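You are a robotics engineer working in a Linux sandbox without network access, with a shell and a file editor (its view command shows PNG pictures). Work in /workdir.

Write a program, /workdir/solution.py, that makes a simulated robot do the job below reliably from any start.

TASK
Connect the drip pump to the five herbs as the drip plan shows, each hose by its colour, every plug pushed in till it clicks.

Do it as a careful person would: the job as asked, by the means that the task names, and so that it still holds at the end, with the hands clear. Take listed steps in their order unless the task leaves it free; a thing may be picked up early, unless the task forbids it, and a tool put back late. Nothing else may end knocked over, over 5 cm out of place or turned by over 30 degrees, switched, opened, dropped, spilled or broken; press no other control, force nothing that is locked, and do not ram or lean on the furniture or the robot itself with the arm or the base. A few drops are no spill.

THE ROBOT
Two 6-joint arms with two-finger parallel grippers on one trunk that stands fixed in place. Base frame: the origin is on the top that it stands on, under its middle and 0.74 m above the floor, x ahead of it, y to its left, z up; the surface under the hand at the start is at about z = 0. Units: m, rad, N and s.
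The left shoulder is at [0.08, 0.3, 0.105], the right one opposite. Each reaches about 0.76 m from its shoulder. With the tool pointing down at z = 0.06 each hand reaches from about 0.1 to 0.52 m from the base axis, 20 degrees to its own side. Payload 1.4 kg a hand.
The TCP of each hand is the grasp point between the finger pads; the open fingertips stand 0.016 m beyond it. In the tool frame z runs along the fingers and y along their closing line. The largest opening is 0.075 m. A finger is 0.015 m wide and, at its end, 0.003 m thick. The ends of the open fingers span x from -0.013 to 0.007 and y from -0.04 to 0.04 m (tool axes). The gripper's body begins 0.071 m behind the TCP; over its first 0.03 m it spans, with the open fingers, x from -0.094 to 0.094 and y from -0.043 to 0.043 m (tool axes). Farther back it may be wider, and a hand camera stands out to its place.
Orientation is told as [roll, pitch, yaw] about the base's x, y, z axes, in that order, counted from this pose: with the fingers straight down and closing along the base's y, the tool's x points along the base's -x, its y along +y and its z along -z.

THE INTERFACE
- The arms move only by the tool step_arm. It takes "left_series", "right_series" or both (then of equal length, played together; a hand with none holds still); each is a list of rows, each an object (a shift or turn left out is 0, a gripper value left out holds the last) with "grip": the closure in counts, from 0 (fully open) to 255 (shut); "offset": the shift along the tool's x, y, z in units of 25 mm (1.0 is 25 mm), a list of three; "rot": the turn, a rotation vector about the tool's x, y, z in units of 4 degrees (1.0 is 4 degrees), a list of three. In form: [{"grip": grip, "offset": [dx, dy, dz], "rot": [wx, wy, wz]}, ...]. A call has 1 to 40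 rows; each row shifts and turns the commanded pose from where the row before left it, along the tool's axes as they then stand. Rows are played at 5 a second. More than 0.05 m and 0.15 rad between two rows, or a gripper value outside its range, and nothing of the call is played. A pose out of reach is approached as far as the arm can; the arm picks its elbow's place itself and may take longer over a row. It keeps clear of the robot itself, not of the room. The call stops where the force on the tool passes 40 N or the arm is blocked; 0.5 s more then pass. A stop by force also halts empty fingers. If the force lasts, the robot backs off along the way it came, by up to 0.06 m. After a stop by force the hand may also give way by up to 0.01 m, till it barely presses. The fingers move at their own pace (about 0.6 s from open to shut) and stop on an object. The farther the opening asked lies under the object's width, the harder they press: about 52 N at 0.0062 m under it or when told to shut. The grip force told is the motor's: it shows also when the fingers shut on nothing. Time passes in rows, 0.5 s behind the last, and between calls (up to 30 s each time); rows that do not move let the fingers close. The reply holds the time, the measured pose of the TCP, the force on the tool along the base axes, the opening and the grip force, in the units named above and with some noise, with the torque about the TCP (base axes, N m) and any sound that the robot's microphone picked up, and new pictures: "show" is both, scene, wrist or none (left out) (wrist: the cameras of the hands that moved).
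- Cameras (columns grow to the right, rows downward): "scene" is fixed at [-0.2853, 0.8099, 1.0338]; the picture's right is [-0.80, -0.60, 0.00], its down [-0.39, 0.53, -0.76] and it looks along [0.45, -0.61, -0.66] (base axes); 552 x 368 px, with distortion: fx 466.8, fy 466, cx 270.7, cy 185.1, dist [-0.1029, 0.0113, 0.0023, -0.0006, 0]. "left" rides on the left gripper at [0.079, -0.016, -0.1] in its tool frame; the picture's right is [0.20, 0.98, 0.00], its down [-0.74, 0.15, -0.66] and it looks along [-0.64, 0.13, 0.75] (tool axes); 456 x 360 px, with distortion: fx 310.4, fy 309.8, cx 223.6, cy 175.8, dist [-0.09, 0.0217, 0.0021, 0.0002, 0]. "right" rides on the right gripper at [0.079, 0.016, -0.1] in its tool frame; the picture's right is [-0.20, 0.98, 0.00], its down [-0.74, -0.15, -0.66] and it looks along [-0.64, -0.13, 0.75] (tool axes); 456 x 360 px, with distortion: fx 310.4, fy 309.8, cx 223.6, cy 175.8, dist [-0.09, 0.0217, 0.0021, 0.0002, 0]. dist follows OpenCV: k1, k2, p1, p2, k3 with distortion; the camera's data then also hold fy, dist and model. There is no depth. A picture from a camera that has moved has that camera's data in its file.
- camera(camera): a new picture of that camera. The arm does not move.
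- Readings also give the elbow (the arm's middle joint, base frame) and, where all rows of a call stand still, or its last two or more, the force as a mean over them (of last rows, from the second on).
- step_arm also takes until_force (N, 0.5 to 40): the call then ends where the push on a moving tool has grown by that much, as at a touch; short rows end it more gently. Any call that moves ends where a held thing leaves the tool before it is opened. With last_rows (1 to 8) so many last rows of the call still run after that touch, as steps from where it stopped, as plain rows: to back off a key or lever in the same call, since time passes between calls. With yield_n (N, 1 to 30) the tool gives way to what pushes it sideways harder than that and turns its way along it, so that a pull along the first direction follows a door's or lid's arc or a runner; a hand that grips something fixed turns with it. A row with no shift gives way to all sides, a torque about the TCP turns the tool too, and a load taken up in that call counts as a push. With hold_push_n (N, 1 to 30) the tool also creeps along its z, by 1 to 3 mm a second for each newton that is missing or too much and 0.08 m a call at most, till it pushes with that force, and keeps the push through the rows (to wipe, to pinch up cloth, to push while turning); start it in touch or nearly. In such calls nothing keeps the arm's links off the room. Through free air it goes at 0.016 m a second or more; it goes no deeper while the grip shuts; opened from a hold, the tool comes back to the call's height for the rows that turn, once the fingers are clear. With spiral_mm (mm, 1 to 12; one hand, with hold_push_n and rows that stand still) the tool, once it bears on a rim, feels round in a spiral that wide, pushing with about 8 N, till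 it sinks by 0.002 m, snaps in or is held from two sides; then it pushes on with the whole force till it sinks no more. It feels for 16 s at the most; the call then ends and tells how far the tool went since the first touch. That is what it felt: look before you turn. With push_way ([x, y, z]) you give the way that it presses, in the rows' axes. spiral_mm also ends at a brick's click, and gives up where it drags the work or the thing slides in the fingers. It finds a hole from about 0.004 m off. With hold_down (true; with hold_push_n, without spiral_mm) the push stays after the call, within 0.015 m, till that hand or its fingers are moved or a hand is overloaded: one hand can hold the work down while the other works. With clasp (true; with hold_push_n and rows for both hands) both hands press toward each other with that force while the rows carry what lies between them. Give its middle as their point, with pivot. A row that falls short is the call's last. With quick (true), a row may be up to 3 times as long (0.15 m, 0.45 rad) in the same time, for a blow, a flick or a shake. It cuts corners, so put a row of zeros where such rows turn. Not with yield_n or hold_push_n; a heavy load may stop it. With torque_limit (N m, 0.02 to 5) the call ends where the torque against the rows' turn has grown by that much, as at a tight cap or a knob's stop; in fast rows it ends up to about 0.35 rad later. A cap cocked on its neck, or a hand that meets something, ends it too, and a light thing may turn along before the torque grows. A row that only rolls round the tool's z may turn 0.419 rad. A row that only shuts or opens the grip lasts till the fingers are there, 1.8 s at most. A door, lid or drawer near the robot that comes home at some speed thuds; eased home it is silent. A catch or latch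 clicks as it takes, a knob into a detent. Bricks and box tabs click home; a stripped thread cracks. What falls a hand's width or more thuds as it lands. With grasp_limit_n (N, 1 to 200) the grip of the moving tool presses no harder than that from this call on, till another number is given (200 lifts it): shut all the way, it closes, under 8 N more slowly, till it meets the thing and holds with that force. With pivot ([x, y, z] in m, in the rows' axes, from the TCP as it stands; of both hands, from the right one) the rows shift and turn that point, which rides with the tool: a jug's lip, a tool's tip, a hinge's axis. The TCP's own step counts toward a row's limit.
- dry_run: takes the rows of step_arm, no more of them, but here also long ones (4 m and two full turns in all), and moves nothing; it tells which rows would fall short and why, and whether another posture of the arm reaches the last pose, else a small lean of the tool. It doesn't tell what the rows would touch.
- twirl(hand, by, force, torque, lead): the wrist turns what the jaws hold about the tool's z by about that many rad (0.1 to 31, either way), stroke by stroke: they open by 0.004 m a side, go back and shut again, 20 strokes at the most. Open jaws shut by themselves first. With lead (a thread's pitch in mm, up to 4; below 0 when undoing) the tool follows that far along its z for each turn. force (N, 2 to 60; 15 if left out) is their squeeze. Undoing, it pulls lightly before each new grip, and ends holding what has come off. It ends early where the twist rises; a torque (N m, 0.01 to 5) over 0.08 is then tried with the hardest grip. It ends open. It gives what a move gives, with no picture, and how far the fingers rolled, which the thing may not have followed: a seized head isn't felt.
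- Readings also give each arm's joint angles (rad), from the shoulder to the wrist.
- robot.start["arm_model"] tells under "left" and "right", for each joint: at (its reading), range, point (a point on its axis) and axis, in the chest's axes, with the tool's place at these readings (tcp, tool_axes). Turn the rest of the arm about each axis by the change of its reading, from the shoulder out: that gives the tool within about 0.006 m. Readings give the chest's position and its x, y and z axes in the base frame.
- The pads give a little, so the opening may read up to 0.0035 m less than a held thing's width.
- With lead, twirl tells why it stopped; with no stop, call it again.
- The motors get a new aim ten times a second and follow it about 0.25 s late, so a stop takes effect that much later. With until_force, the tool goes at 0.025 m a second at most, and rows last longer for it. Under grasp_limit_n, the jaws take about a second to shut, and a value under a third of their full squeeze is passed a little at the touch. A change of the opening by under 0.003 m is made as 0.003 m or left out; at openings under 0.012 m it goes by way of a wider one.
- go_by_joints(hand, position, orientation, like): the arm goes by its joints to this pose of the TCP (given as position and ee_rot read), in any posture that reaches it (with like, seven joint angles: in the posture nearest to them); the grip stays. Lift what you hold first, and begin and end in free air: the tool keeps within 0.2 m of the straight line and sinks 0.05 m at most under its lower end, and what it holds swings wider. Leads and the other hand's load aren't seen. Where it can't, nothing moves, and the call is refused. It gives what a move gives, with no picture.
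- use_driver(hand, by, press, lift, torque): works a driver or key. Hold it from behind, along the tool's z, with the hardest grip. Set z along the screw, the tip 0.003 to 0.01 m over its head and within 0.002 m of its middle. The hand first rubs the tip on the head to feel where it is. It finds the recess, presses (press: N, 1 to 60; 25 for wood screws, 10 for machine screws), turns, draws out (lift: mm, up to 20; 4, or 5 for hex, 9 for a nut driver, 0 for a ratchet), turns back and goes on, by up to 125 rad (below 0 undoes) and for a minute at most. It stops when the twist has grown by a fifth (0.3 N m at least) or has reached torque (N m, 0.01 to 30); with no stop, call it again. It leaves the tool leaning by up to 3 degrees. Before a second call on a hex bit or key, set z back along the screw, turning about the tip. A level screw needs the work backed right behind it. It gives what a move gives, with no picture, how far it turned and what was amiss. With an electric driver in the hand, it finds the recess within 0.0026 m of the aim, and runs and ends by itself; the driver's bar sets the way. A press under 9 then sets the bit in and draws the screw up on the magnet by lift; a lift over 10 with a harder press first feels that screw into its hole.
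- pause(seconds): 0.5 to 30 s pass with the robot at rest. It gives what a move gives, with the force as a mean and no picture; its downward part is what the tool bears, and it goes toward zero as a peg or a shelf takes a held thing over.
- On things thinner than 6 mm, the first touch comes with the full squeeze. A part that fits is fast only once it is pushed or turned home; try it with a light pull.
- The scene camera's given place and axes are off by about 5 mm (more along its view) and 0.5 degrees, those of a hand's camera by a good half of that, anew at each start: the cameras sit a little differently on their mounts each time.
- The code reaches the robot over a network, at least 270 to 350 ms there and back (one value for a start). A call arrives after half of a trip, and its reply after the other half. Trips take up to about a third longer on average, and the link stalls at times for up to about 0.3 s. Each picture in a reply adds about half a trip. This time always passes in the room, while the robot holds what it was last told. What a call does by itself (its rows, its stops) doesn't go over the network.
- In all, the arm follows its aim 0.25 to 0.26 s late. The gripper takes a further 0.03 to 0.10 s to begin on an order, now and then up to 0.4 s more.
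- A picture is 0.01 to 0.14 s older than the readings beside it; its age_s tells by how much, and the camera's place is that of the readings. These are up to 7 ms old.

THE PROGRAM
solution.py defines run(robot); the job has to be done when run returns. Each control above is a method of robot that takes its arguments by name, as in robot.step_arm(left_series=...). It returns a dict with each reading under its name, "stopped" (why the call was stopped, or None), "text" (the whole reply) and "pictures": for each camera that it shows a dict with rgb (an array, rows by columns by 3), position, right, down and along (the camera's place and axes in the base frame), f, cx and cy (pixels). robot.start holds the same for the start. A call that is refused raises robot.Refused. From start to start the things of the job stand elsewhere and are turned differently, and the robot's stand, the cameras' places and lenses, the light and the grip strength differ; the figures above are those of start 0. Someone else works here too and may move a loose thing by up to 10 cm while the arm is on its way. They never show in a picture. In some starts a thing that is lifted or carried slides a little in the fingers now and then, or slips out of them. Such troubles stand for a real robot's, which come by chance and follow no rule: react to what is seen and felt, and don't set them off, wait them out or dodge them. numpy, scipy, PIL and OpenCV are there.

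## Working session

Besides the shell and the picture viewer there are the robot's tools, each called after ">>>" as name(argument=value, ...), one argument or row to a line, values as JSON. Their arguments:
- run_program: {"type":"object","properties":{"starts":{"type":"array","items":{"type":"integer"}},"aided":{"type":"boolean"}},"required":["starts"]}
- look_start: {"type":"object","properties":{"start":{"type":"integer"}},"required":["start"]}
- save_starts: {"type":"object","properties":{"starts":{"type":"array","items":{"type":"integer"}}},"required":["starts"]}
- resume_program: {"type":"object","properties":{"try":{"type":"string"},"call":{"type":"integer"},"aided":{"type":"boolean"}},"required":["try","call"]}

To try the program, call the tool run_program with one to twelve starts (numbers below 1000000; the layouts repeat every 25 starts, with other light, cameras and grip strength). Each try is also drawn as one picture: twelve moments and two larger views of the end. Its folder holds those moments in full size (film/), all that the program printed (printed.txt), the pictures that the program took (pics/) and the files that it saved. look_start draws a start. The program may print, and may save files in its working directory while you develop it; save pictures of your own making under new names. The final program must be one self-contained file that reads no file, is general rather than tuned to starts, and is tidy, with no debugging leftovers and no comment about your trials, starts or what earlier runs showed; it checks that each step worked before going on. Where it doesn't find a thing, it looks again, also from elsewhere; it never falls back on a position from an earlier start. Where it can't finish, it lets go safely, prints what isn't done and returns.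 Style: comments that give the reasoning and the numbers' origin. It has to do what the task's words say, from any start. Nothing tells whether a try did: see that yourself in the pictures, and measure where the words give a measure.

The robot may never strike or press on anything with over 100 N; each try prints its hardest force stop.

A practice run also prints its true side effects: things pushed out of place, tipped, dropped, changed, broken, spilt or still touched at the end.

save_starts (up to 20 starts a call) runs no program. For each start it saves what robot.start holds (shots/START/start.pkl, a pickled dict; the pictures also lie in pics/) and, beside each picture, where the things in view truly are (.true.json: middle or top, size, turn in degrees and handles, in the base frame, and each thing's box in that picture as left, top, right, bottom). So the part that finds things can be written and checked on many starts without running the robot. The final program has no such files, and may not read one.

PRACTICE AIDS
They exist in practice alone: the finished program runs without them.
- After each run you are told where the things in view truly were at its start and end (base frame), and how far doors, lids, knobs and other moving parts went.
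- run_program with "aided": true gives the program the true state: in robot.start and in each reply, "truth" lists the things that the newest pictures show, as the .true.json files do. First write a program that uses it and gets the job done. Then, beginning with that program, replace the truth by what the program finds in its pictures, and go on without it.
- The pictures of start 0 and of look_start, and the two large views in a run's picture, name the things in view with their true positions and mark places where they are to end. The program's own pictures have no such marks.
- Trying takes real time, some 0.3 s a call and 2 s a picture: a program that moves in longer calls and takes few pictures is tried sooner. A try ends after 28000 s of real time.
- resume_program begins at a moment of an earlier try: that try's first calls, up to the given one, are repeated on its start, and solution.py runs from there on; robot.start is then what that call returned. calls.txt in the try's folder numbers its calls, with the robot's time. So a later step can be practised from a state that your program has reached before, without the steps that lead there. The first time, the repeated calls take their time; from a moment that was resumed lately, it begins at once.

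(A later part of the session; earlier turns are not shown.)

```bash
cd /workdir && wc -l src/*.py && cat src/10_head.py src/20_arm.py src/50_motion.py
```

```text
   113 src/10_head.py
   135 src/20_arm.py
   419 src/30_vision.py
    47 src/35_plan.py
   107 src/40_calib.py
   217 src/50_motion.py
   415 src/60_hand.py
   581 src/80_job.py
  2034 total
"""Connect the drip pump to the herbs as the drip plan shows.

The arms' readings are off by degrees, so the program first calibrates each arm against what
its hand camera sees. It then reads the plan and takes the plugs one by one: find, grasp, line
up with the socket in the hand camera, push till it clicks, check.

Units are m, rad and N. "True" poses are calibrated ones; "read" poses are the robot's own.
"""
import contextlib
import itertools
import pickle  #DBG

import cv2
import numpy as np
from scipy.optimize import least_squares
from scipy.spatial.transform import Rotation

import builtins  #DBG
def print(*a): builtins.print(*a, file=open("dbg.txt", "a"))  #DBG
UP = np.array([0.0, 0.0, 1.0])

# The parts' sizes, measured in calibrated hand-camera pictures.
BARREL_R, BARREL_HALF = 0.008, 0.014    # a plug's coloured barrel; its middle is the plug's origin
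PIN_R, PIN_END = 0.003, 0.026           # the brass pin ahead of it
COLLAR_R, COLLAR_END = 0.004, 0.0218    # the black collar behind it
HOSE_R, HOSE_LENGTH = 0.003, 0.43
SOCKET_Z, PANEL_TOP = 0.050, 0.10       # pump and racks stand in one row, their fronts flush
# Places along that row, to the left of the pump's middle: outlets 1 to 5, then the six pots.
OUTLETS = [0.08, 0.04, 0.0, -0.04, -0.08]
POTS = [0.38, 0.28, 0.18, -0.18, -0.28, -0.38]
SOCKETS = np.array(OUTLETS + POTS)

# Hose colours as (log R/G, log B/G) once the grey table is made neutral; brass reads as yellow.
CHROMA = {"red": (1.15, -0.12), "green": (-0.35, -0.68), "blue": (-0.5, 0.45),
          "yellow": (0.2, -1.0)}
COLOURS = list(CHROMA) + ["white"]

# A finger's front edge slopes by 42 degrees. With the hand leaning back that much from the plug,
# the finger stays behind the barrel's front and the hand's body clears the pump's tank.
TILT = np.radians(41)


class Trouble(Exception):
    """A step did not work out; the caller decides whether to try again."""


@contextlib.contextmanager
def tolerating(consequence):
    """Tell of any Trouble in the block, with what follows from it, and carry on after the block."""
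    try:
        yield
    except Trouble as trouble:
        print(f"{consequence}: {trouble}.")


# ---------------------------------------------------------------------------- geometry

POINTING_DOWN = np.diag([-1.0, 1.0, -1.0])


def turn(vector):
    return cv2.Rodrigues(np.asarray(vector, float))[0]


def turn_vector(matrix):
    return Rotation.from_matrix(matrix).as_rotvec()


def wrap(angle):
    return (angle + np.pi) % (2 * np.pi) - np.pi


def heading(yaw, pitch=0.0):
    return np.array([np.cos(yaw) * np.cos(pitch), np.sin(yaw) * np.cos(pitch), np.sin(pitch)])


def hand_axes(yaw, tilt, roll=0.0):
    """Tool axes with the fingers tilted from straight down toward yaw, rolled about that heading."""
    return turn(yaw * UP) @ turn([roll, 0, 0]) @ turn([0, -tilt, 0]) @ POINTING_DOWN


class Panel:
    """The common front of the pump and the racks."""

    def __init__(self, x, y, yaw):
        self.middle = np.array([x, y, SOCKET_Z])
        self.yaw = yaw
        self.inward = heading(yaw)
        self.left = heading(yaw + np.pi / 2)
        self.seated = {}                # the colour of the plug in each socket that has one

    def socket(self, index):
        return self.middle + np.multiply.outer(SOCKETS[index], self.left)

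    def gap(self, points):
        """How far points lie in front of the panel."""
        return (self.middle - points) @ self.inward

    def clearance(self, points):
        """Distance to the panel, to the tank and plants (9 mm behind it, 0.19 m high) and to the
        plan's board (0.1 m behind it)."""
        gap, z = self.gap(points), points[..., 2]
        return np.min([np.maximum(gap, z - PANEL_TOP), np.maximum(gap + 0.009, z - 0.19),
                       gap + 0.1], axis=0)

    def plug_clearance(self, points):
        """Distance to the seated plugs, which stand out by 0.045 m with the hose's stiff end."""
        ahead = np.maximum(self.gap(points) - 0.045 + BARREL_R, 0)
        return min((np.linalg.norm([ahead, (points - self.socket(index)) @ self.left,
                                    points[:, 2] - SOCKET_Z], axis=0).min() - BARREL_R
                    for index in self.seated), default=1.0)


# ---------------------------------------------------------------------------- arms

class Arm:
    """One arm's kinematics, calibration and latest readings."""

    JOINTS = [0, 1, 3, 4, 5, 6]         # the readings' third joint is a dummy
    # The calibration, as prior and spread: six joint offsets, a shift of the whole arm, the
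    # camera's shift and turn on its mount, and for the wrist's pitch and yaw the sag per N m and
    # the play that the hand's weight takes up.
    PRIOR = np.r_[np.zeros(15), np.radians([0.4, 1.0, 1.0, 0.5])]
    SPREAD = np.r_[np.radians([0.7, 0.5, 1.2, 2.5, 2.5, 3.0]), 0.012, 0.006, 0.006,
                   [0.003] * 3, np.radians([0.3] * 3), np.radians([0.2, 0.5, 0.3, 0.2])]
    # Measured: the joints give like springs (N m per rad), and friction makes each trail its
    # command by a fixed angle.
    STIFFNESS = np.array([250, 250, 250, 15, 17, 15])
    FRICTION = np.array([0.0007, 0.002, 0.0015, 0.007, 0.007, 0.007])
    # Under a push the wrist's pitch and yaw bend further than they read (rad per N m).
    FLEX = np.radians([0, 0, 0, 0.25, 0.7, 0])

    def __init__(self, start, name):
        self.name = name
        self.side = 1 if name == "left" else -1
        model, chest = start["arm_model"][name], np.array(start["chest position"])
        self.zero = np.array(model["at"])[self.JOINTS]
        self.limits = np.array(model["range"])[self.JOINTS]
        self.points = np.array(model["point"])[self.JOINTS] + chest
        axes = np.array(model["axis"])[self.JOINTS]
        self.axes = axes / np.linalg.norm(axes, axis=1, keepdims=True)
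        self.tcp = np.array(model["tcp"]) + chest
        self.tool = Rotation.from_matrix(np.array(model["tool_axes"]).T).as_matrix()
        self.calibration = self.PRIOR.copy()
        self.table_colour = None
        self.parked = False
        self.note(start)
        self.aim_at_reading()

    def aim_at_reading(self):
        self.command, self.aim = self.q, self.read      # as joints, and as the pose rows start from
        self.slack = np.zeros(6)        # how far each joint trails its command through friction

    def note(self, reply):
        self.opening = reply[self.name + "_finger_gap"]
        self.read = (np.array(reply[self.name + "_position"]),
                     Rotation.from_euler("xyz", reply[self.name + "_ee_rot"]).as_matrix()
                     @ POINTING_DOWN)
        # The pose is told more finely than the joints, so these are refined to agree with it.
        q = np.array(reply[self.name + "_joint angles"])[self.JOINTS]
        miss, jacobian = self.miss(q, *self.read)
        self.q = q + np.linalg.solve(jacobian.T @ jacobian + 2e-5 * np.eye(6), jacobian.T @ miss)
        self.force = np.array(reply.get(self.name + "_mean force", reply[self.name + "_ft_force"]))  #DBG

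    def chain(self, q):
        """The TCP's place and axes, and a point on and the direction of each joint's axis."""
        axes, shift = np.eye(3), np.zeros(3)
        points, directions = np.empty((6, 3)), np.empty((6, 3))
        for i in range(6):
            points[i], directions[i] = axes @ self.points[i] + shift, axes @ self.axes[i]
            axes = axes @ turn(self.axes[i] * (q[i] - self.zero[i]))
            shift = points[i] - axes @ self.points[i]
        return axes @ self.tcp + shift, axes @ self.tool, points, directions

    def wrist_load(self, q):
        """The weight's torque on the wrist's pitch and yaw joints, from rough link masses."""
        place, axes, points, directions = self.chain(q)
        masses = np.array([0.45, 0.4, 0.6])
        centres = np.array([(points[3] + points[4]) / 2, points[5], place + axes @ [-0.04, 0, -0.11]])
        return np.array([np.cross(masses[j - 3:] @ (centres[j - 3:] - points[j]), -9.8 * UP)
                         @ directions[j] for j in (3, 4)])

    @staticmethod
    def joint_error(load, calibration):
        error = calibration[:6].copy()
        error[3:5] += calibration[15:17] * load + calibration[17:19] * np.tanh(load / 0.05)
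        return error

    def true_pose(self, q):
        place, axes, _, _ = self.chain(q + self.joint_error(self.wrist_load(q), self.calibration))
        return place + self.calibration[6:9], axes

    @property
    def pose(self):
        return self.true_pose(self.q)

    def miss(self, q, place, axes):
        """What posture q lacks of a pose, and the Jacobian; turns count with a lever of 0.1 m."""
        at, now, points, directions = self.chain(q)
        return (np.r_[place - at, 0.1 * turn_vector(axes @ now.T)],
                np.vstack([np.cross(directions, at - points).T, 0.1 * directions.T]))

    def solve(self, place, axes, q, margin=0.04):
        """Joint readings that give this true pose, or come nearest to it, and the miss left."""
        q = np.array(q, float)
        low, high = self.limits[:, 0] + margin, self.limits[:, 1] - margin
        low[2] = 0.3                    # a straight elbow is a singularity
        for step in range(40):
            if step % 3 == 0:
                error = self.joint_error(self.wrist_load(q), self.calibration)
            miss, jacobian = self.miss(q + error, place - self.calibration[6:9], axes)
            pull = jacobian.T @ miss
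            jacobian[:, ((q <= low) & (pull < 0)) | ((q >= high) & (pull > 0))] = 0
            change = np.linalg.solve(jacobian.T @ jacobian + 2e-5 * np.eye(6), jacobian.T @ miss)
            size = np.abs(change).max()
            q = np.clip(q + change * 0.5 / max(size, 0.5), low, high)
            if size < 2e-4 and step % 3 == 0:
                break
        return q, np.linalg.norm(miss)

    def bearing(self, place):
        return np.arctan2(place[1] - self.points[0, 1], place[0] - self.points[0, 0])

    def reach(self, place, axes):
        """As solve, from a posture that faces the place with the wrist turned toward the goal."""
        bearing, forward = self.bearing(place), axes[:, 2] - axes[:, 0]
        twist = wrap(np.arctan2(forward[1], forward[0]) - bearing)
        return self.solve(place, axes, [bearing * self.axes[0, 2], 0.3, 1.7, 1.0, 1.57,
                                        np.clip(twist * self.side, -2, 2)])

    def outline(self, q, opening):
        """Points on the hand's outline: the fingertips first, then the rest."""
        place, axes, points, directions = self.chain(
            q + self.joint_error(self.wrist_load(q), self.calibration))
        half = opening / 2
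        corners = [(0.007, half + 0.003, 0.016), (-0.005, half + 0.003, 0.016),
                   (-0.025, half + 0.008, -0.009), (-0.049, half + 0.014, -0.027),
                   (0.007, half + 0.012, -0.02), (0.007, 0.043, -0.06), (0.01, 0.043, -0.09),
                   (-0.09, 0.043, -0.06), (-0.094, 0.043, -0.1), (-0.075, 0.03, -0.19)]
        local = [(x, s * y, z) for x, y, z in corners for s in (1, -1)]
        # The camera is a 25 mm cube on a stalk.
        local += [(0.085 + x, y - 0.017 * self.side, -0.105 + z)
                  for x, z in ((0.015, 0.012), (0.015, -0.015)) for y in (-0.013, 0.013)]
        # The wrist's yaw motor sticks out 0.055 m along its axis.
        motor = points[4] + 0.055 * self.side * directions[4] + 0.03 * np.r_[np.eye(3), -np.eye(3)]
        return np.vstack([place + np.array(local) @ axes.T, motor]) + self.calibration[6:9]


# ---------------------------------------------------------------------------- motion

OPEN, SHUT = 0, 255


def grip_for(opening):
    return int(round(255 * (1 - opening / 0.075)))


class Rig:
    """Moves the arms through true poses, clear of the table and the panel, and takes pictures."""

    def __init__(self, robot):
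        self.robot = robot
        self.arms = [Arm(robot.start, name) for name in ("left", "right")]
        self.panel = Panel(0.41, 0.0, 0.0)      # a cautious bound until it has been seen
        self.reply = robot.start
        self.heard = ""
        self.tether = None              # where the hose in hand is plugged in, and its free length
        self.log, self.tag = [], ""  #DBG

    def other(self, arm):
        return self.arms[1 - self.arms.index(arm)]

    def take(self, reply):
        self.reply = reply
        self.heard += "".join(line for line in reply["text"].splitlines() if line.startswith("heard"))
        for arm in self.arms:
            arm.note(reply)
        self.record()  #DBG
        return reply

    def step(self, arm, rows, **options):
        try:
            return self.take(self.robot.step_arm(**{arm.name + "_series": rows}, **options))
        except self.robot.Refused as refusal:
            self.reset_aim(arm)
            raise Trouble(f"the robot refused a move: {refusal}") from refusal

    def record(self):  #DBG
        self.log.append(dict(self.reply, aims=[a.aim for a in self.arms], commands=[a.command for a in self.arms], slacks=[a.slack for a in self.arms], cals=[a.calibration.copy() for a in self.arms], tabs=[a.table_colour for a in self.arms], panel=(*self.panel.middle[:2], self.panel.yaw), tag=getattr(self, "tag", "")))  #DBG
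  #DBG
    @staticmethod
    def rows(start, goal, step, turn_step):
        """Rows of at most these lengths that lead straight from one read pose to another."""
        (place, axes), rows = start, []
        rotation = turn_vector(axes.T @ goal[1])
        count = int(max(np.linalg.norm(goal[0] - place) / step, np.linalg.norm(rotation) / turn_step)) + 1
        for _ in range(count):
            rows.append({"offset": (axes.T @ (goal[0] - place) / count / 0.025).tolist(),
                         "rot": (rotation / count / np.radians(4)).tolist()})
            axes = axes @ turn(rotation / count)
        return rows

    def follow(self, arm, path, grip=None, rest=0, look=False, step=0.045, **options):
        """Command these postures in turn, in rows of at most step; rest adds rows that stand still.
        With look, it returns the hand camera's View."""
        rows, arm.parked = [], False
        for q in path:
            goal = arm.chain(q)[:2]
            rows += self.rows(arm.aim, goal, step, 0.14)
            arm.slack = np.clip(arm.slack + q - arm.command, -Arm.FRICTION, Arm.FRICTION)
            arm.command, arm.aim = q, goal
        rows = rows + [{} for _ in range(rest)] or [{}]
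        if grip is not None:
            rows[0]["grip"] = grip
        while rows:
            now, rows = rows[:40], rows[40:]
            reply = self.step(arm, now, show="wrist" if look and not rows else "none", **options)
            if reply["stopped"] or "out of reach" in reply["text"]:
                self.reset_aim(arm)
                raise Trouble(f"the {arm.name} arm {reply['stopped'] or 'fell short of its goal'}")
        return self.look(arm) if look else None

    def admits(self, arm, path):
        """Whether the robot, which knows its own shape, would follow this path to its end."""
        poses = [arm.aim] + [arm.chain(q)[:2] for q in path[::-1 - len(path) // 40][::-1]]
        rows = [row for start, goal in zip(poses, poses[1:]) for row in self.rows(start, goal, 1, 4)]
        try:
            return "fall short" not in self.robot.dry_run(**{arm.name + "_series": rows})["text"]
        except self.robot.Refused:      # longer than it will think through
            return False

    def look(self, arm):
        pictures = self.reply["pictures"]
        if arm.name not in pictures:
            pictures = self.robot.camera(camera=arm.name)["pictures"]
            self.reply = dict(self.reply, pictures=pictures); self.record()  #DBG
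        return View(pictures[arm.name], arm)

    def reset_aim(self, arm):
        """Rows are relative to a commanded pose that the robot doesn't tell, and a stop changes it.
        One absolute move, to where the hand is, makes it known again."""
        reply = self.reply
        arm.aim_at_reading()
        try:
            self.take(self.robot.go_by_joints(hand=arm.name, position=reply[arm.name + "_position"],
                                              orientation=reply[arm.name + "_ee_rot"],
                                              like=reply[arm.name + "_joint angles"]))
        except self.robot.Refused as refusal:
            print(f"The {arm.name} arm's aim stays as it is: {refusal}")

    def clearance(self, arm, q, opening=0.03):
        """The hand's least distances from the panel and the robot's three feet, and from the table."""
        points = arm.outline(q, opening)
        feet = [(a.points[0, :2], 0.06) for a in self.arms] + [(np.zeros(2), 0.045)]
        room = min(np.maximum(np.linalg.norm(points[:, :2] - middle, axis=1) - radius,
                              points[:, 2] - 0.16).min() for middle, radius in feet)
        return min(self.panel.clearance(points).min(), room), points[:, 2].min()

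    def line(self, arm, q, place, axes, spacing=0.02):
        """Joint readings along a straight line from posture q to a true pose."""
        start, start_axes = arm.true_pose(q)
        rotation = turn_vector(axes @ start_axes.T)
        count = int(max(np.linalg.norm(place - start) / spacing, np.linalg.norm(rotation) / 0.13)) + 1
        path = []
        for share in np.arange(1, count + 1) / count:
            q, _ = arm.solve(start + share * (place - start), turn(share * rotation) @ start_axes, q)
            path.append(q)
        return path

    def slide(self, arm, place, axes, **options):
        """A straight move to a true pose; the hand ends a few millimetres short."""
        return self.follow(arm, self.line(arm, arm.q, place, axes, spacing=0.04), **options)

    def settle(self, arm, place, axes, tolerance=0.001, tries=3):
        """A short straight move to a true pose, with each joint's friction taken up first, repeated
        till the readings agree. Returns what is still missing."""
        for attempt in range(tries):
            path = self.line(arm, arm.q, place, axes)
            move = path[-1] - arm.q
            # Joints that are right to about 0.2 mm at the fingers are left alone.
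            wanted = np.abs(move) > [0.0006, 0.0006, 0.0006, 0.0012, 0.0012, 0.008]
            lead = arm.command - arm.q + wanted * (Arm.FRICTION * np.sign(move) - arm.slack)
            self.follow(arm, [q + lead for q in [arm.q] + path], rest=2)
            now, now_axes = arm.pose
            miss = place - now
            if np.linalg.norm(miss) > 0.003: print("      settle", np.round(miss * 1000, 1), np.round(np.degrees(turn_vector(axes @ now_axes.T)), 1), np.round(arm.force))  #DBG
            if np.linalg.norm(miss) < tolerance or np.linalg.norm(miss) > 0.008 and attempt:
                break                   # there, or blocked
        return miss

    def sweep(self, arm, start, goal, straight):
        """Postures from start to goal, by the joints; with straight, the TCP keeps to a line."""
        ends = arm.true_pose(start)[0], arm.true_pose(goal)[0]
        count = int(max(np.abs(goal - start).max() / 0.12, np.linalg.norm(ends[1] - ends[0]) / 0.04)) + 1
        path = []
        for share in np.arange(1, count + 1) / count:
            q = start + share * (goal - start)
            if straight:
                q, _ = arm.solve(ends[0] + share * (ends[1] - ends[0]), arm.true_pose(q)[1], q)
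            path.append(q)
        return path

    def raised(self, arm, q, height, room=0.035):
        """The posture near q with the hand at least that high, and that far back from the panel."""
        place, axes = arm.true_pose(q)
        points = arm.outline(q, 0.03)
        shift = (max(0.0, height - points[:, 2].min()) * UP
                 - max(0.0, room - self.panel.clearance(points).min()) * self.panel.inward)
        q = arm.solve(place + shift, axes, q)[0]
        for _ in range(10):             # a stretched arm can only rise from the shoulder
            if arm.outline(q, 0.03)[:, 2].min() > height - 0.015:
                break
            q[1] -= 0.02
        return q

    def route(self, arm, goal, height=0.08):
        """A path to a posture, or None: up and back from the panel, across at a height that clears
        the seated plugs, then down."""
        if np.abs(arm.command - arm.q).max() > 0.04:    # the aim drifts by about 1 mm a call
            self.reset_aim(arm)
        first, last = self.raised(arm, arm.q, height), self.raised(arm, goal, height)
        middle = arm.reach(np.array([0.26, 0.2 * arm.side, 0.15]), hand_axes(0, np.radians(25)))[0]
        tight = []
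        for stops, straight in (([], True), ([], False), ([middle], True), ([middle], False)):
            stops = [first] + stops + [last]
            across = [q for a, b in zip(stops, stops[1:]) for q in self.sweep(arm, a, b, straight)]
            room, lowest = np.min([self.clearance(arm, q) for q in across], axis=0)
            if room < 0.002 or lowest < 0.02 or not all(self.within_tether(arm.true_pose(q)[0]) for q in across):
                print("   no route", round(room, 3), round(lowest, 3))  #DBG
                continue
            path = self.sweep(arm, arm.q, first, True) + across + self.sweep(arm, last, goal, True)
            path = [q for before, q in zip([arm.q] + path, path) if np.abs(q - before).max() > 1e-3] or [goal]
            spare = min(room - 0.012, lowest - height + 0.015)
            if spare < 0:
                tight.append((spare, path))
            elif self.admits(arm, path):
                return path
            else: print("   not admitted", self.tag)  #DBG
        if tight: print("   tight route", [round(float(o[0]), 3) for o in tight])  #DBG
        return next((path for _, path in sorted(tight, key=lambda option: -option[0])
                     if self.admits(arm, path)), None)

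    def within_tether(self, places, slack=0.0):
        if not self.tether:
            return np.ones(np.shape(places)[:-1], bool)
        anchor, length = self.tether
        return np.linalg.norm(places - anchor, axis=-1) < length - slack

    def travel(self, arm, goal, height=0.08, **options):
        self.park(self.other(arm))
        path = self.route(arm, goal, height)
        if not path:
            raise Trouble(f"the {arm.name} arm has no clear way")
        return self.follow(arm, path, **options)

    def park(self, arm):
        """Swing an arm aside, stretched so far that its elbow leaves the middle too."""
        if not arm.parked:
            aside = arm.reach(np.array([0.2, 0.54 * arm.side, 0.19]), hand_axes(1.0 * arm.side, 0.4))[0]
            path = self.route(arm, aside, 0.09)
            if not path:
                raise Trouble(f"the {arm.name} arm has no clear way aside")
            self.follow(arm, path)
            arm.parked = True
```

```bash
cd /workdir && cat src/60_hand.py
```

```text
# ---------------------------------------------------------------------------- handling one plug

# Around a plug the fingers open only this far, so as not to take a neighbouring hose with it.
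AJAR = 0.023
# Grips in N. The pads' friction is about 1, so the table turns a plug in a loose grip, and a light
# one slips at some 15 N, long before a snagged hose tears. Only the push needs the full one.
LOOSE, LIGHT, FULL = 1.5, 8, 200
# From this tilt the camera sees a plug's pin over its barrel, and the wrist can take most headings.
STEEP = np.radians(22)
# At the sockets' height the hand can lean back this far before its camera nears the table.
FLATTEST = np.radians(55)
# A plug whose pin has found the hole stops this far short of home, till it is pushed hard.
DETENT = 0.005


class Grasp:
    """Where a plug's middle sits in the tool frame, and which way its pin points there."""

    def __init__(self, seat, axis, reverse=False, roll=0.0):
        self.seat, self.axis, self.reverse, self.roll = seat, axis, reverse, roll

    @classmethod
    def planned(cls, tilt=TILT, roll=0.0, reverse=False, depth=0.0055, room=0.0055):
        """The hand leans back by tilt and sideways by roll. The pads take the barrel's rear half and
        reach depth below its middle, or as far as the lower finger can with that much room."""
        up = np.array([-np.sin(tilt), 0, -np.cos(tilt)])
        forward = np.array([-np.cos(tilt), 0, np.sin(tilt)])
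        if roll:
            depth = min(depth, (room - 0.011 * abs(np.sin(roll))) / np.cos(roll))
        return cls(np.array([0.007, 0, 0.016]) + depth * up + (0.004 + 0.003 * np.cos(tilt)) * forward,
                   -forward if reverse else forward, reverse, roll)

    @property
    def tilt(self):
        forward = -self.axis if self.reverse else self.axis
        return np.arctan2(forward[2], -forward[0])

    def laid_down(self, plug=None):
        """How the hand stands to lay down its load, or a plug that it is yet to take with this grasp.
        However that sits, the fingers and the camera clear the table."""
        pitch = (-plug.pitch if self.reverse else plug.pitch) if plug else 0
        return Grasp.planned(np.clip(self.tilt - pitch, 0, TILT), reverse=self.reverse, depth=0.002)

    def measured(self, plug, tool):
        """This grasp as it turned out, from the plug's pose and the tool's."""
        return Grasp(tool[1].T @ (plug.place - tool[0]), tool[1].T @ plug.axis, self.reverse)

    def pose(self, place, yaw):
        """The tool's pose with the plug lying level at this place."""
        up = np.cross(self.axis, [0, -1.0 if self.reverse else 1.0, 0])
        up /= np.linalg.norm(up)
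        axes = turn(yaw * UP) @ turn([self.roll, 0, 0]) @ np.array([self.axis, np.cross(up, self.axis), up])
        return place - axes @ self.seat, axes

    def up(self, yaw):
        """The way to come at a plug of this heading so that it passes between the fingers."""
        return turn(yaw * UP) @ turn([self.roll, 0, 0]) @ UP

    def plug(self, colour, tool):
        return Plug(colour, tool[0] + tool[1] @ self.seat, tool[1] @ self.axis)


def flattening(tilt):
    """The grasps by way of which a plug held at this tilt is pressed flat. A larger step than these
    would push it up between the fingers instead of turning it."""
    return [Grasp.planned(step, depth=0.007) for step in (0, TILT / 2, TILT) if step > tilt + 0.07 or step == TILT]


def show(p): return '%s %s yaw %.0f pitch %.1f q %.2f' % (p.colour, np.round(p.place * 1000), np.degrees(p.yaw), np.degrees(p.pitch), getattr(p, 'quality', 0))  #DBG
def showg(g): return 'seat %s tilt %.1f skew %.1f roll %.0f%s' % (np.round(g.seat * 1000, 1), np.degrees(g.tilt), np.degrees(g.axis[1]), np.degrees(g.roll), ' rev' * g.reverse)  #DBG
  #DBG
  #DBG
class Hand:
    """What one arm can do with a plug."""

    def __init__(self, rig, arm):
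        self.rig, self.arm = rig, arm
        self.grasp = None               # set while something is between the shut fingers
        self.sockets = {}               # where this hand's camera saw the sockets from close by

    def posture(self, grasp, plug, room=0.005):
        """The posture for this grasp of a plug on the table, if it can be had from above with that
        much room. Where room is asked for, the joints keep 0.15 rad in reserve, too."""
        rig, arm = self.rig, self.arm
        place, axes = grasp.pose(plug.place, plug.yaw)
        q, miss = arm.reach(place, axes)
        reserve = np.minimum(q - arm.limits[:, 0], arm.limits[:, 1] - q).min()
        if miss > 0.002 or room and reserve < 0.15 or rig.clearance(arm, q, AJAR)[0] < room:
            return None
        above, miss = arm.solve(place + 0.05 * grasp.up(plug.yaw), axes, q)
        if miss > 0.01 or rig.clearance(arm, above, AJAR)[0] < room - 0.004:
            return None
        points = arm.outline(q, AJAR)
        if points[4:, 2].min() < 0.003:
            return None
        points = points[:14]            # the fingers; points between their corners count, too
        between = (points[:, None] + np.linspace(0, 1, 5)[:, None, None, None] * (points - points[:, None]))
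        return q if rig.panel.plug_clearance(between.reshape(-1, 3)) > room - 0.001 else None

    def twist(self, place, yaw):
        """How far a heading is from that of the arm, seen from above, when it reaches for a place."""
        return abs(wrap(yaw - self.arm.bearing(place)))

    def can_get_to(self, grasp, plug):
        """As posture, but also asks the robot, for which the other arm has to make way."""
        q = self.posture(grasp, plug)
        if q is None:
            return False
        rig = self.rig
        tether, rig.tether = rig.tether, None       # the way there is made with empty hands
        rig.park(rig.other(self.arm))
        path, rig.tether = rig.route(self.arm, q), tether
        return path is not None

    def serves(self, index, grasp=Grasp.planned(), room=0.001):
        """Whether a plug held like this can be pushed home in that socket."""
        panel = self.rig.panel
        q, miss = self.arm.reach(*grasp.pose(panel.socket(index) - BARREL_HALF * panel.inward, panel.yaw))
        return miss < 0.002 and self.rig.clearance(self.arm, q, AJAR)[0] > room

    def hover(self, grasp, plug, opening=AJAR):
        """Go above a plug and look at it, steeply if possible, so that its pin shows."""
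        rig, arm = self.rig, self.arm
        q = arm.reach(*grasp.pose(plug.place, plug.yaw))[0]
        for tilt in np.linspace(min(STEEP, grasp.tilt), grasp.tilt, 3):
            place, axes = Grasp.planned(tilt, grasp.roll, grasp.reverse).pose(plug.place, plug.yaw)
            above, miss = arm.solve(place + 0.055 * grasp.up(plug.yaw), axes, q)
            if miss < 0.01:
                break
        rig.tag = "hover"  #DBG
        return rig.travel(arm, rig.raised(arm, above, 0.0, 0.01), grip=grip_for(opening), rest=2, look=True)

    def approach(self, grasp, plug, height):
        """Bring the fingers to this height over their place at the plug."""
        if self.posture(grasp, plug, room=0.0) is None:
            raise Trouble(f"the {plug.colour} plug does not lie where it can be taken like this")
        place, axes = grasp.pose(plug.place, plug.yaw)
        # Fingers that touch something are not corrected: pressing would make them slide on closing.
        return self.rig.settle(self.arm, place + height * grasp.up(plug.yaw), axes, 0.002, tries=2 if height else 1)

    def squeeze(self, force):
        """A weak grip stalls where the fingertips rub on the table, so it is only eased afterwards."""
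        for limit in sorted({FULL, force}, reverse=True):
            self.rig.follow(self.arm, [], grip=SHUT, rest=1, grasp_limit_n=limit)

    def shut_on(self, grasp, plug, force):
        self.rig.tag = "shut"  #DBG
        self.squeeze(force)
        if not self.holds_plug():
            print("   gap", self.arm.opening)  #DBG
            raise Trouble(f"the fingers did not close on the {plug.colour} plug alone")
        # Closing centres the plug between the fingers and turns it square to them.
        self.grasp = grasp.measured(plug, self.arm.pose)
        self.grasp.seat[1] = self.grasp.axis[1] = 0
        self.grasp.axis /= np.linalg.norm(self.grasp.axis)
        print("   expect ", showg(self.grasp), "gap", self.arm.opening)  #DBG

    def holds_plug(self):
        return 0.0125 < self.arm.opening < 0.018      # the pads give, so a barrel reads 0.0145

    def pick(self, grasp, plug):
        """Take a plug from the table, starting from hover."""
        self.rig.tag = "near"  #DBG
        self.approach(grasp, plug, 0.018)
        # A last look, in nearly the final posture, takes out what the calibration has missed.
        # That is mostly sideways, by the wrist's play.
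        for _ in range(0 if grasp.reverse or abs(plug.pitch) > 0.35 else 2):
            view, aside = self.rig.look(self.arm), heading(plug.yaw + np.pi / 2)
            near = max((fit_plug(view, plug.shifted(step * aside), np.array([0.002, 0.002, 0.0012, 0.04, 0.02]))
                        for step in (0, -0.007, 0.007)), key=lambda fit: fit.quality)
            print("   near", show(near))  #DBG
            off = abs((near.place - plug.place) @ aside)
            if near.quality < (0.38 if off < 0.005 else 0.3):       # far aside, a finger hides part of it
                break
            plug = near
            if off < 0.003:
                break
            self.approach(grasp, plug, 0.018)
        self.rig.tag = "down"  #DBG
        miss = self.approach(grasp, plug, 0)
        print("   miss", np.round(miss * 1000, 1))  #DBG
        if miss[2] < -0.007:            # a finger stands on the barrel, and closing would jam it
            self.let_go()
            raise Trouble(f"something keeps the fingers off the {plug.colour} plug")
        self.shut_on(grasp, plug, LIGHT)
        # A hose that lies over the pin would ride along and be pinched at the socket. So the plug is
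        # first drawn back to where the fingers came down, which is known to be free.
        back = plug.shifted(-0.03 * heading(plug.yaw))
        if not (grasp.reverse or plug.aloft) and self.posture(grasp, back, room=0.0) is not None:
            self.rig.tag = "back"  #DBG
            self.rig.slide(self.arm, *grasp.pose(back.place + 0.006 * UP, back.yaw), step=0.012)

    def lower(self, place, axes, height=0.08):
        rig, arm = self.rig, self.arm
        rig.tag = "put"  #DBG
        rig.travel(arm, arm.reach(place + 0.02 * UP, axes)[0], height)
        rig.slide(arm, place, axes, rest=1, step=0.007)

    def put_down(self, spot, height=0.08):
        self.lower(*self.grasp.laid_down().pose(spot.place, spot.yaw), height)
        self.let_go()

    def press_flat(self, spot):
        """Turn a steeply taken plug in the fingers to the tilt that the panel needs, by pressing it
        on a bare spot of the table. It is never let go, as its hose would swing it round."""
        rig, arm = self.rig, self.arm
        for i, flat in enumerate(flattening(self.grasp.tilt)):
            place, axes = flat.pose(spot.place, spot.yaw)
            if i:
                rig.slide(arm, place + 0.008 * UP, axes, rest=1)
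            else:
                self.lower(place + 0.007 * UP, axes)
            # Straight down the arm gives 0.25 mm per newton, so this presses with some 12 N.
            rig.tag = "flat"  #DBG
            rig.slide(arm, place - 0.003 * UP, axes, rest=2, step=0.005, grip=SHUT, grasp_limit_n=LOOSE)
            print("   pressed", np.round((arm.pose[0] - place) * 1000, 1), "grip", rig.reply[arm.name + "_grasp_force"], "F", np.round(arm.force), [(t["centre"][2], t["tilt"]) for t in rig.reply.get("truth", []) if t["name"] == spot.colour + " plug" and np.linalg.norm(t["centre"] - spot.place) < 0.04])  #DBG
            self.shut_on(flat, Plug(spot.colour, flat.plug(None, arm.pose).place, spot.axis), LIGHT)
            rig.slide(arm, place + 0.01 * UP, axes)

    def let_go(self):
        rig, arm = self.rig, self.arm
        self.grasp = rig.tether = None
        rig.follow(arm, [], grip=grip_for(AJAR), rest=1)
        place, axes = arm.pose
        rig.tag = "away"  #DBG
        rig.slide(arm, place + 0.035 * UP - 0.012 * rig.panel.inward, axes, rest=1)

    def before(self, socket, gap, shift=np.zeros(3)):
        """The tool's pose with the pin's end that far in front of a socket."""
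        panel = self.rig.panel
        return self.grasp.pose(socket - (PIN_END + gap) * panel.inward + shift, panel.yaw)

    def line_up(self, colour, index, taken):
        """Measure the socket and the plug, which may have slid since it was taken, in one picture."""
        rig, arm, panel = self.rig, self.arm, self.rig.panel
        socket = panel.socket(index)
        # From a little below and aside the camera sees the whole ring over the plug.
        place, axes = self.before(socket, 0.012, -0.012 * UP - 0.0067 * arm.side * panel.left)
        rig.tag = "carry"  #DBG
        if np.linalg.norm(place - arm.pose[0]) > 0.04:
            rig.travel(arm, arm.reach(place + 0.012 * UP - 0.008 * panel.inward, axes)[0])
        self.squeeze(FULL)
        rig.tag = "low"  #DBG
        rig.settle(arm, place, axes, 0.003, tries=2)
        if not self.holds_plug():
            raise Trouble(f"the {colour} plug has slipped from the fingers")
        view = rig.look(arm)
        # Its distance hardly shows from behind. A carried plug ends some 4 mm back from where it was taken.
        guess, spread = taken.plug(colour, view.tool), np.array([0.001, 0.0007, 0.0015, 0.012, 0.008])
        guess = guess.shifted(-0.004 * guess.axis)
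        plug = fit_plug(view, guess, spread, True)
        if plug.quality < 0.43:         # weak for a plug in hand: it may have slid out of that range
            slid = max((fit_plug(view, guess.shifted(ahead * guess.axis + up * UP), spread, True)
                        for ahead in (-0.008, -0.003, 0.003, 0.008) for up in (-0.005, 0.002)), key=lambda fit: fit.quality)
            print("   slid?", "q %.2f -> %.2f" % (plug.quality, slid.quality), np.round((slid.place - guess.place) * 1000, 1))  #DBG
            if slid.quality > plug.quality + 0.04:
                plug = slid
        # From behind the pitch shows only to 2 degrees, so only a clear change is believed.
        turned = fit_plug(view, plug, np.array([0.001, 0.0004, 0.0012, 0.012, 0.1]), True)
        print("   in hand", showg(taken.measured(plug, view.tool)), "q %.2f" % plug.quality, "turned %.1f q %.2f" % (np.degrees(turned.pitch - plug.pitch), turned.quality), self.truth(view, plug))  #DBG
        if abs(turned.pitch - plug.pitch) > np.radians(4.5) and turned.quality > plug.quality + 0.03:
            plug = turned
        self.grasp = taken.measured(plug, view.tool)
        offset, quality = fit_sockets(view, panel, socket[None], np.array([0.001, 0.003, 0.003]))
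        print("   ring", np.round(offset * 1000, 1), "q %.2f" % quality)  #DBG
        self.sockets[index] = socket + offset * (quality > 0.3)
        # The tank's and the plants' room is drawn generously, and 4 mm of that may be used up.
        if plug.quality < 0.33 or not self.serves(index, self.grasp, -0.004):
            raise Trouble(f"the {colour} plug sits badly in the fingers")
        return self.sockets[index]

    def truth(self, view, plug):  #DBG
        T = [t for t in self.rig.reply.get("truth", []) if t["name"] == plug.colour + " plug"]  #DBG
        if not T: return ""  #DBG
        t = min(T, key=lambda t: np.linalg.norm(t["centre"] - plug.place))  #DBG
        mid = np.array(t["centre"]) - 0.0035 * plug.axis - [0.4305 - self.rig.panel.middle[0], 0, 0]  #DBG
        return "ERR %s pitch %.1f" % (np.round((plug.place - mid) * 1000), np.degrees(plug.pitch) - t.get("tilt", 90) + 90)  #DBG
  #DBG
    def feel_into(self, socket, shift):
        """Let the pin find the hole, starting that far off it. Returns whether it seems to have."""
        rig, arm = self.rig, self.arm
        rig.tag = "before"  #DBG
        rig.settle(arm, *self.before(socket, 0.007, shift), 0.0012)
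        rig.tag = "spiral"  #DBG
        reply = rig.step(arm, [{}] * 3, hold_push_n=8, spiral_mm=4, push_way=self.grasp.axis.tolist())
        rig.reset_aim(arm)
        went = np.array(reply.get(f"the {arm.name} tool went since the first touch", np.zeros(3)))
        print("   spiral", "sank" if "sank" in (reply["stopped"] or "") else reply["stopped"], self.tell(socket), np.round(went * 1000, 1))  #DBG
        # On the panel's face the give of wrist and pads comes to 3.5 mm at most, and the pin slides off.
        sunk = reply["stopped"] or went @ rig.panel.inward > 0.0038
        return "snap" in rig.heard or sunk and self.astray(socket) < 0.009

    def astray(self, socket):
        """How far the pin's end seems to be from a socket's axis."""
        plug = self.grasp.plug(None, self.arm.pose)
        return np.linalg.norm(np.cross(plug.place + PIN_END * plug.axis - socket, self.rig.panel.inward))

    def tell(self, socket, bend=0):  #DBG
        place, axes = self.arm.true_pose(self.arm.q - bend)  #DBG
        tip = place + axes @ (self.grasp.seat + PIN_END * self.grasp.axis)  #DBG
        twist = turn_vector(axes @ self.before(socket, 0)[1].T)  #DBG
        return "tip %s twist %s F %s %s" % (np.round((tip - socket) * 1000, 1), np.round(np.degrees(twist), 1), np.round(self.arm.force), self.rig.heard)  #DBG
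  #DBG
    def push(self, socket, forces):
        """Push with these forces in turn till the plug clicks, or pull till it is out. It jams when tilted
        by 4 degrees and the wrist is soft, so each joint is commanded beyond its place by what the force
        bends it."""
        rig, arm, panel = self.rig, self.arm, self.rig.panel
        pin = self.grasp.seat + PIN_END * self.grasp.axis
        straight = self.before(socket, 0)[1]
        bend, trim = np.zeros(6), np.zeros(3)

        def press(force, leans):
            nonlocal bend, trim
            place, axes = arm.true_pose(arm.q - bend)
            tip, path = place + axes @ pin, []
            for lean in leans + [np.zeros(3)]:
                goal = turn(trim + lean) @ straight
                q = arm.solve(tip - goal @ pin, goal, arm.q)[0]
                _, _, points, directions = arm.chain(q)
                lever = np.cross(directions, tip - points) @ panel.inward
                # The robot stops when a joint trails its command by 0.4 rad.
                utmost = 0.34 / np.abs(lever / Arm.STIFFNESS).max()
                torque = lever * np.clip(force, -utmost, utmost)
                bend = Arm.FLEX * torque
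                path += [q + torque / Arm.STIFFNESS + bend] * (2 if leans else 1)
            rig.follow(arm, path, rest=1, step=0.012)
            left = turn_vector(straight @ arm.true_pose(arm.q - bend)[1].T)
            trim = np.clip(trim + 0.4 * left, -0.06, 0.06)
            print("     F", force, "rock" * bool(leans), self.tell(socket, bend), np.round(np.degrees(trim), 1))  #DBG

        rig.tag = "push"  #DBG
        # Friction holds a slightly cocked pin; rocking by 3 degrees walks it in.
        rocking = [0.05 * way for way in (UP, panel.left, -UP, -panel.left)]
        try:
            for force, leans in [(f, leans) for f in forces for leans in ([[], rocking] if abs(f) > 15 else [[]])]:
                if "snap" in rig.heard or not self.holds_plug():
                    break
                press(force, leans)
                if force < 0 and self.is_off_panel():
                    return False
            press(2, [])                # enough to stay put while the fingers open
        except Trouble as trouble:      # the stop has taken the force off
            print(f"The push ended early: {trouble}.")
        return "snap" in rig.heard

    def insert(self, colour, index):
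        """Push the plug in hand into its socket. Returns whether it clicked; if not, it is in the hole."""
        taken, panel = self.grasp, self.rig.panel
        # The wrist dips under the push, so the pin finds the hole from 1 mm below to 4 mm above, and
        # from 1.5 mm aside. Further tries start around that; the wrist's play is mostly to the middle.
        for outward, up in ((0.0005, 0.0025), (0.002, 0.004), (-0.001, 0.001), (0.002, 0.0), (-0.001, 0.005)):
            socket = self.line_up(colour, index, taken)
            self.rig.heard = ""
            if self.feel_into(socket, outward * self.arm.side * panel.left + up * UP) or not self.draw_back():
                # Push fits take up to 25 N. More than 21 N takes a flatter hand than the table allows.
                if self.push(socket, (4, 10, 16, 21)):
                    return True
                # A pin that isn't in its hole slides off under the push.
                if not self.holds_plug() or self.astray(socket) < 0.005 or not self.draw_back():
                    return False
        raise Trouble(f"the {colour} plug does not find its hole")

    def is_off_panel(self):
        return self.rig.panel.gap(self.grasp.plug(None, self.arm.pose).place) > PIN_END + 0.004

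    def draw_back(self):
        """Take the pin off the panel. Returns False if it sticks in a hole."""
        rig, arm, panel = self.rig, self.arm, self.rig.panel
        rig.tag = "out"  #DBG
        for _ in range(2):
            if self.is_off_panel():
                break
            plug = self.grasp.plug(None, arm.pose)
            rig.slide(arm, *self.grasp.pose(plug.place - 0.014 * panel.inward, panel.yaw), rest=2, step=0.008)
            print("   out lag", np.round(arm.command - arm.q, 3), self.tell(plug.place + PIN_END * plug.axis))  #DBG
            if np.abs(arm.command - arm.q).max() > 0.06:        # some 6 N bend the wrist that far
                rig.reset_aim(arm)
                return False
        return True

    def take_seated(self, colour, index):
        """Take a plug that sits in its hole anew, square to the socket and with the hand flatter,
        which shortens the wrist's lever by a quarter. Returns the socket's place."""
        rig, arm, panel = self.rig, self.arm, self.rig.panel
        socket = self.sockets.get(index, panel.socket(index))
        plug = Plug(colour, socket - (BARREL_HALF + DETENT) * panel.inward, panel.inward)
        grasp = Grasp.planned(FLATTEST, depth=0.007)
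        place, axes = grasp.pose(plug.place, plug.yaw)
        rig.tag = "regrasp"  #DBG
        if self.grasp:
            self.grasp = None
            rig.follow(arm, [], grip=grip_for(AJAR), rest=1)
        else:
            rig.travel(arm, arm.reach(place + 0.03 * UP, axes)[0], grip=grip_for(AJAR))
            rig.settle(arm, place + 0.018 * UP, axes, 0.002, tries=2)
        miss = rig.settle(arm, place, axes, 0.0012)
        print("   regrasp miss", np.round(miss * 1000, 1))  #DBG
        rig.look(arm)  #DBG
        self.shut_on(grasp, plug, FULL)
        rig.heard = ""
        return socket

    def press_home(self, colour, index):
        """Push hard on a plug that sits in its hole. Returns whether it clicked."""
        self.push(self.take_seated(colour, index), (5, 11, 17, 22, 26, 30))
        self.let_go()
        return "snap" in self.rig.heard

    def pull_out(self, colour, index):
        """Pull lightly on a plug that sits in its hole. Returns whether it came out. Set free, the wrist
        springs down by 2.6 mm per newton, so after a harder pull the hand would strike the table."""
        self.push(self.take_seated(colour, index), (-5, -8, -11))
        return self.is_off_panel() and self.holds_plug()
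```

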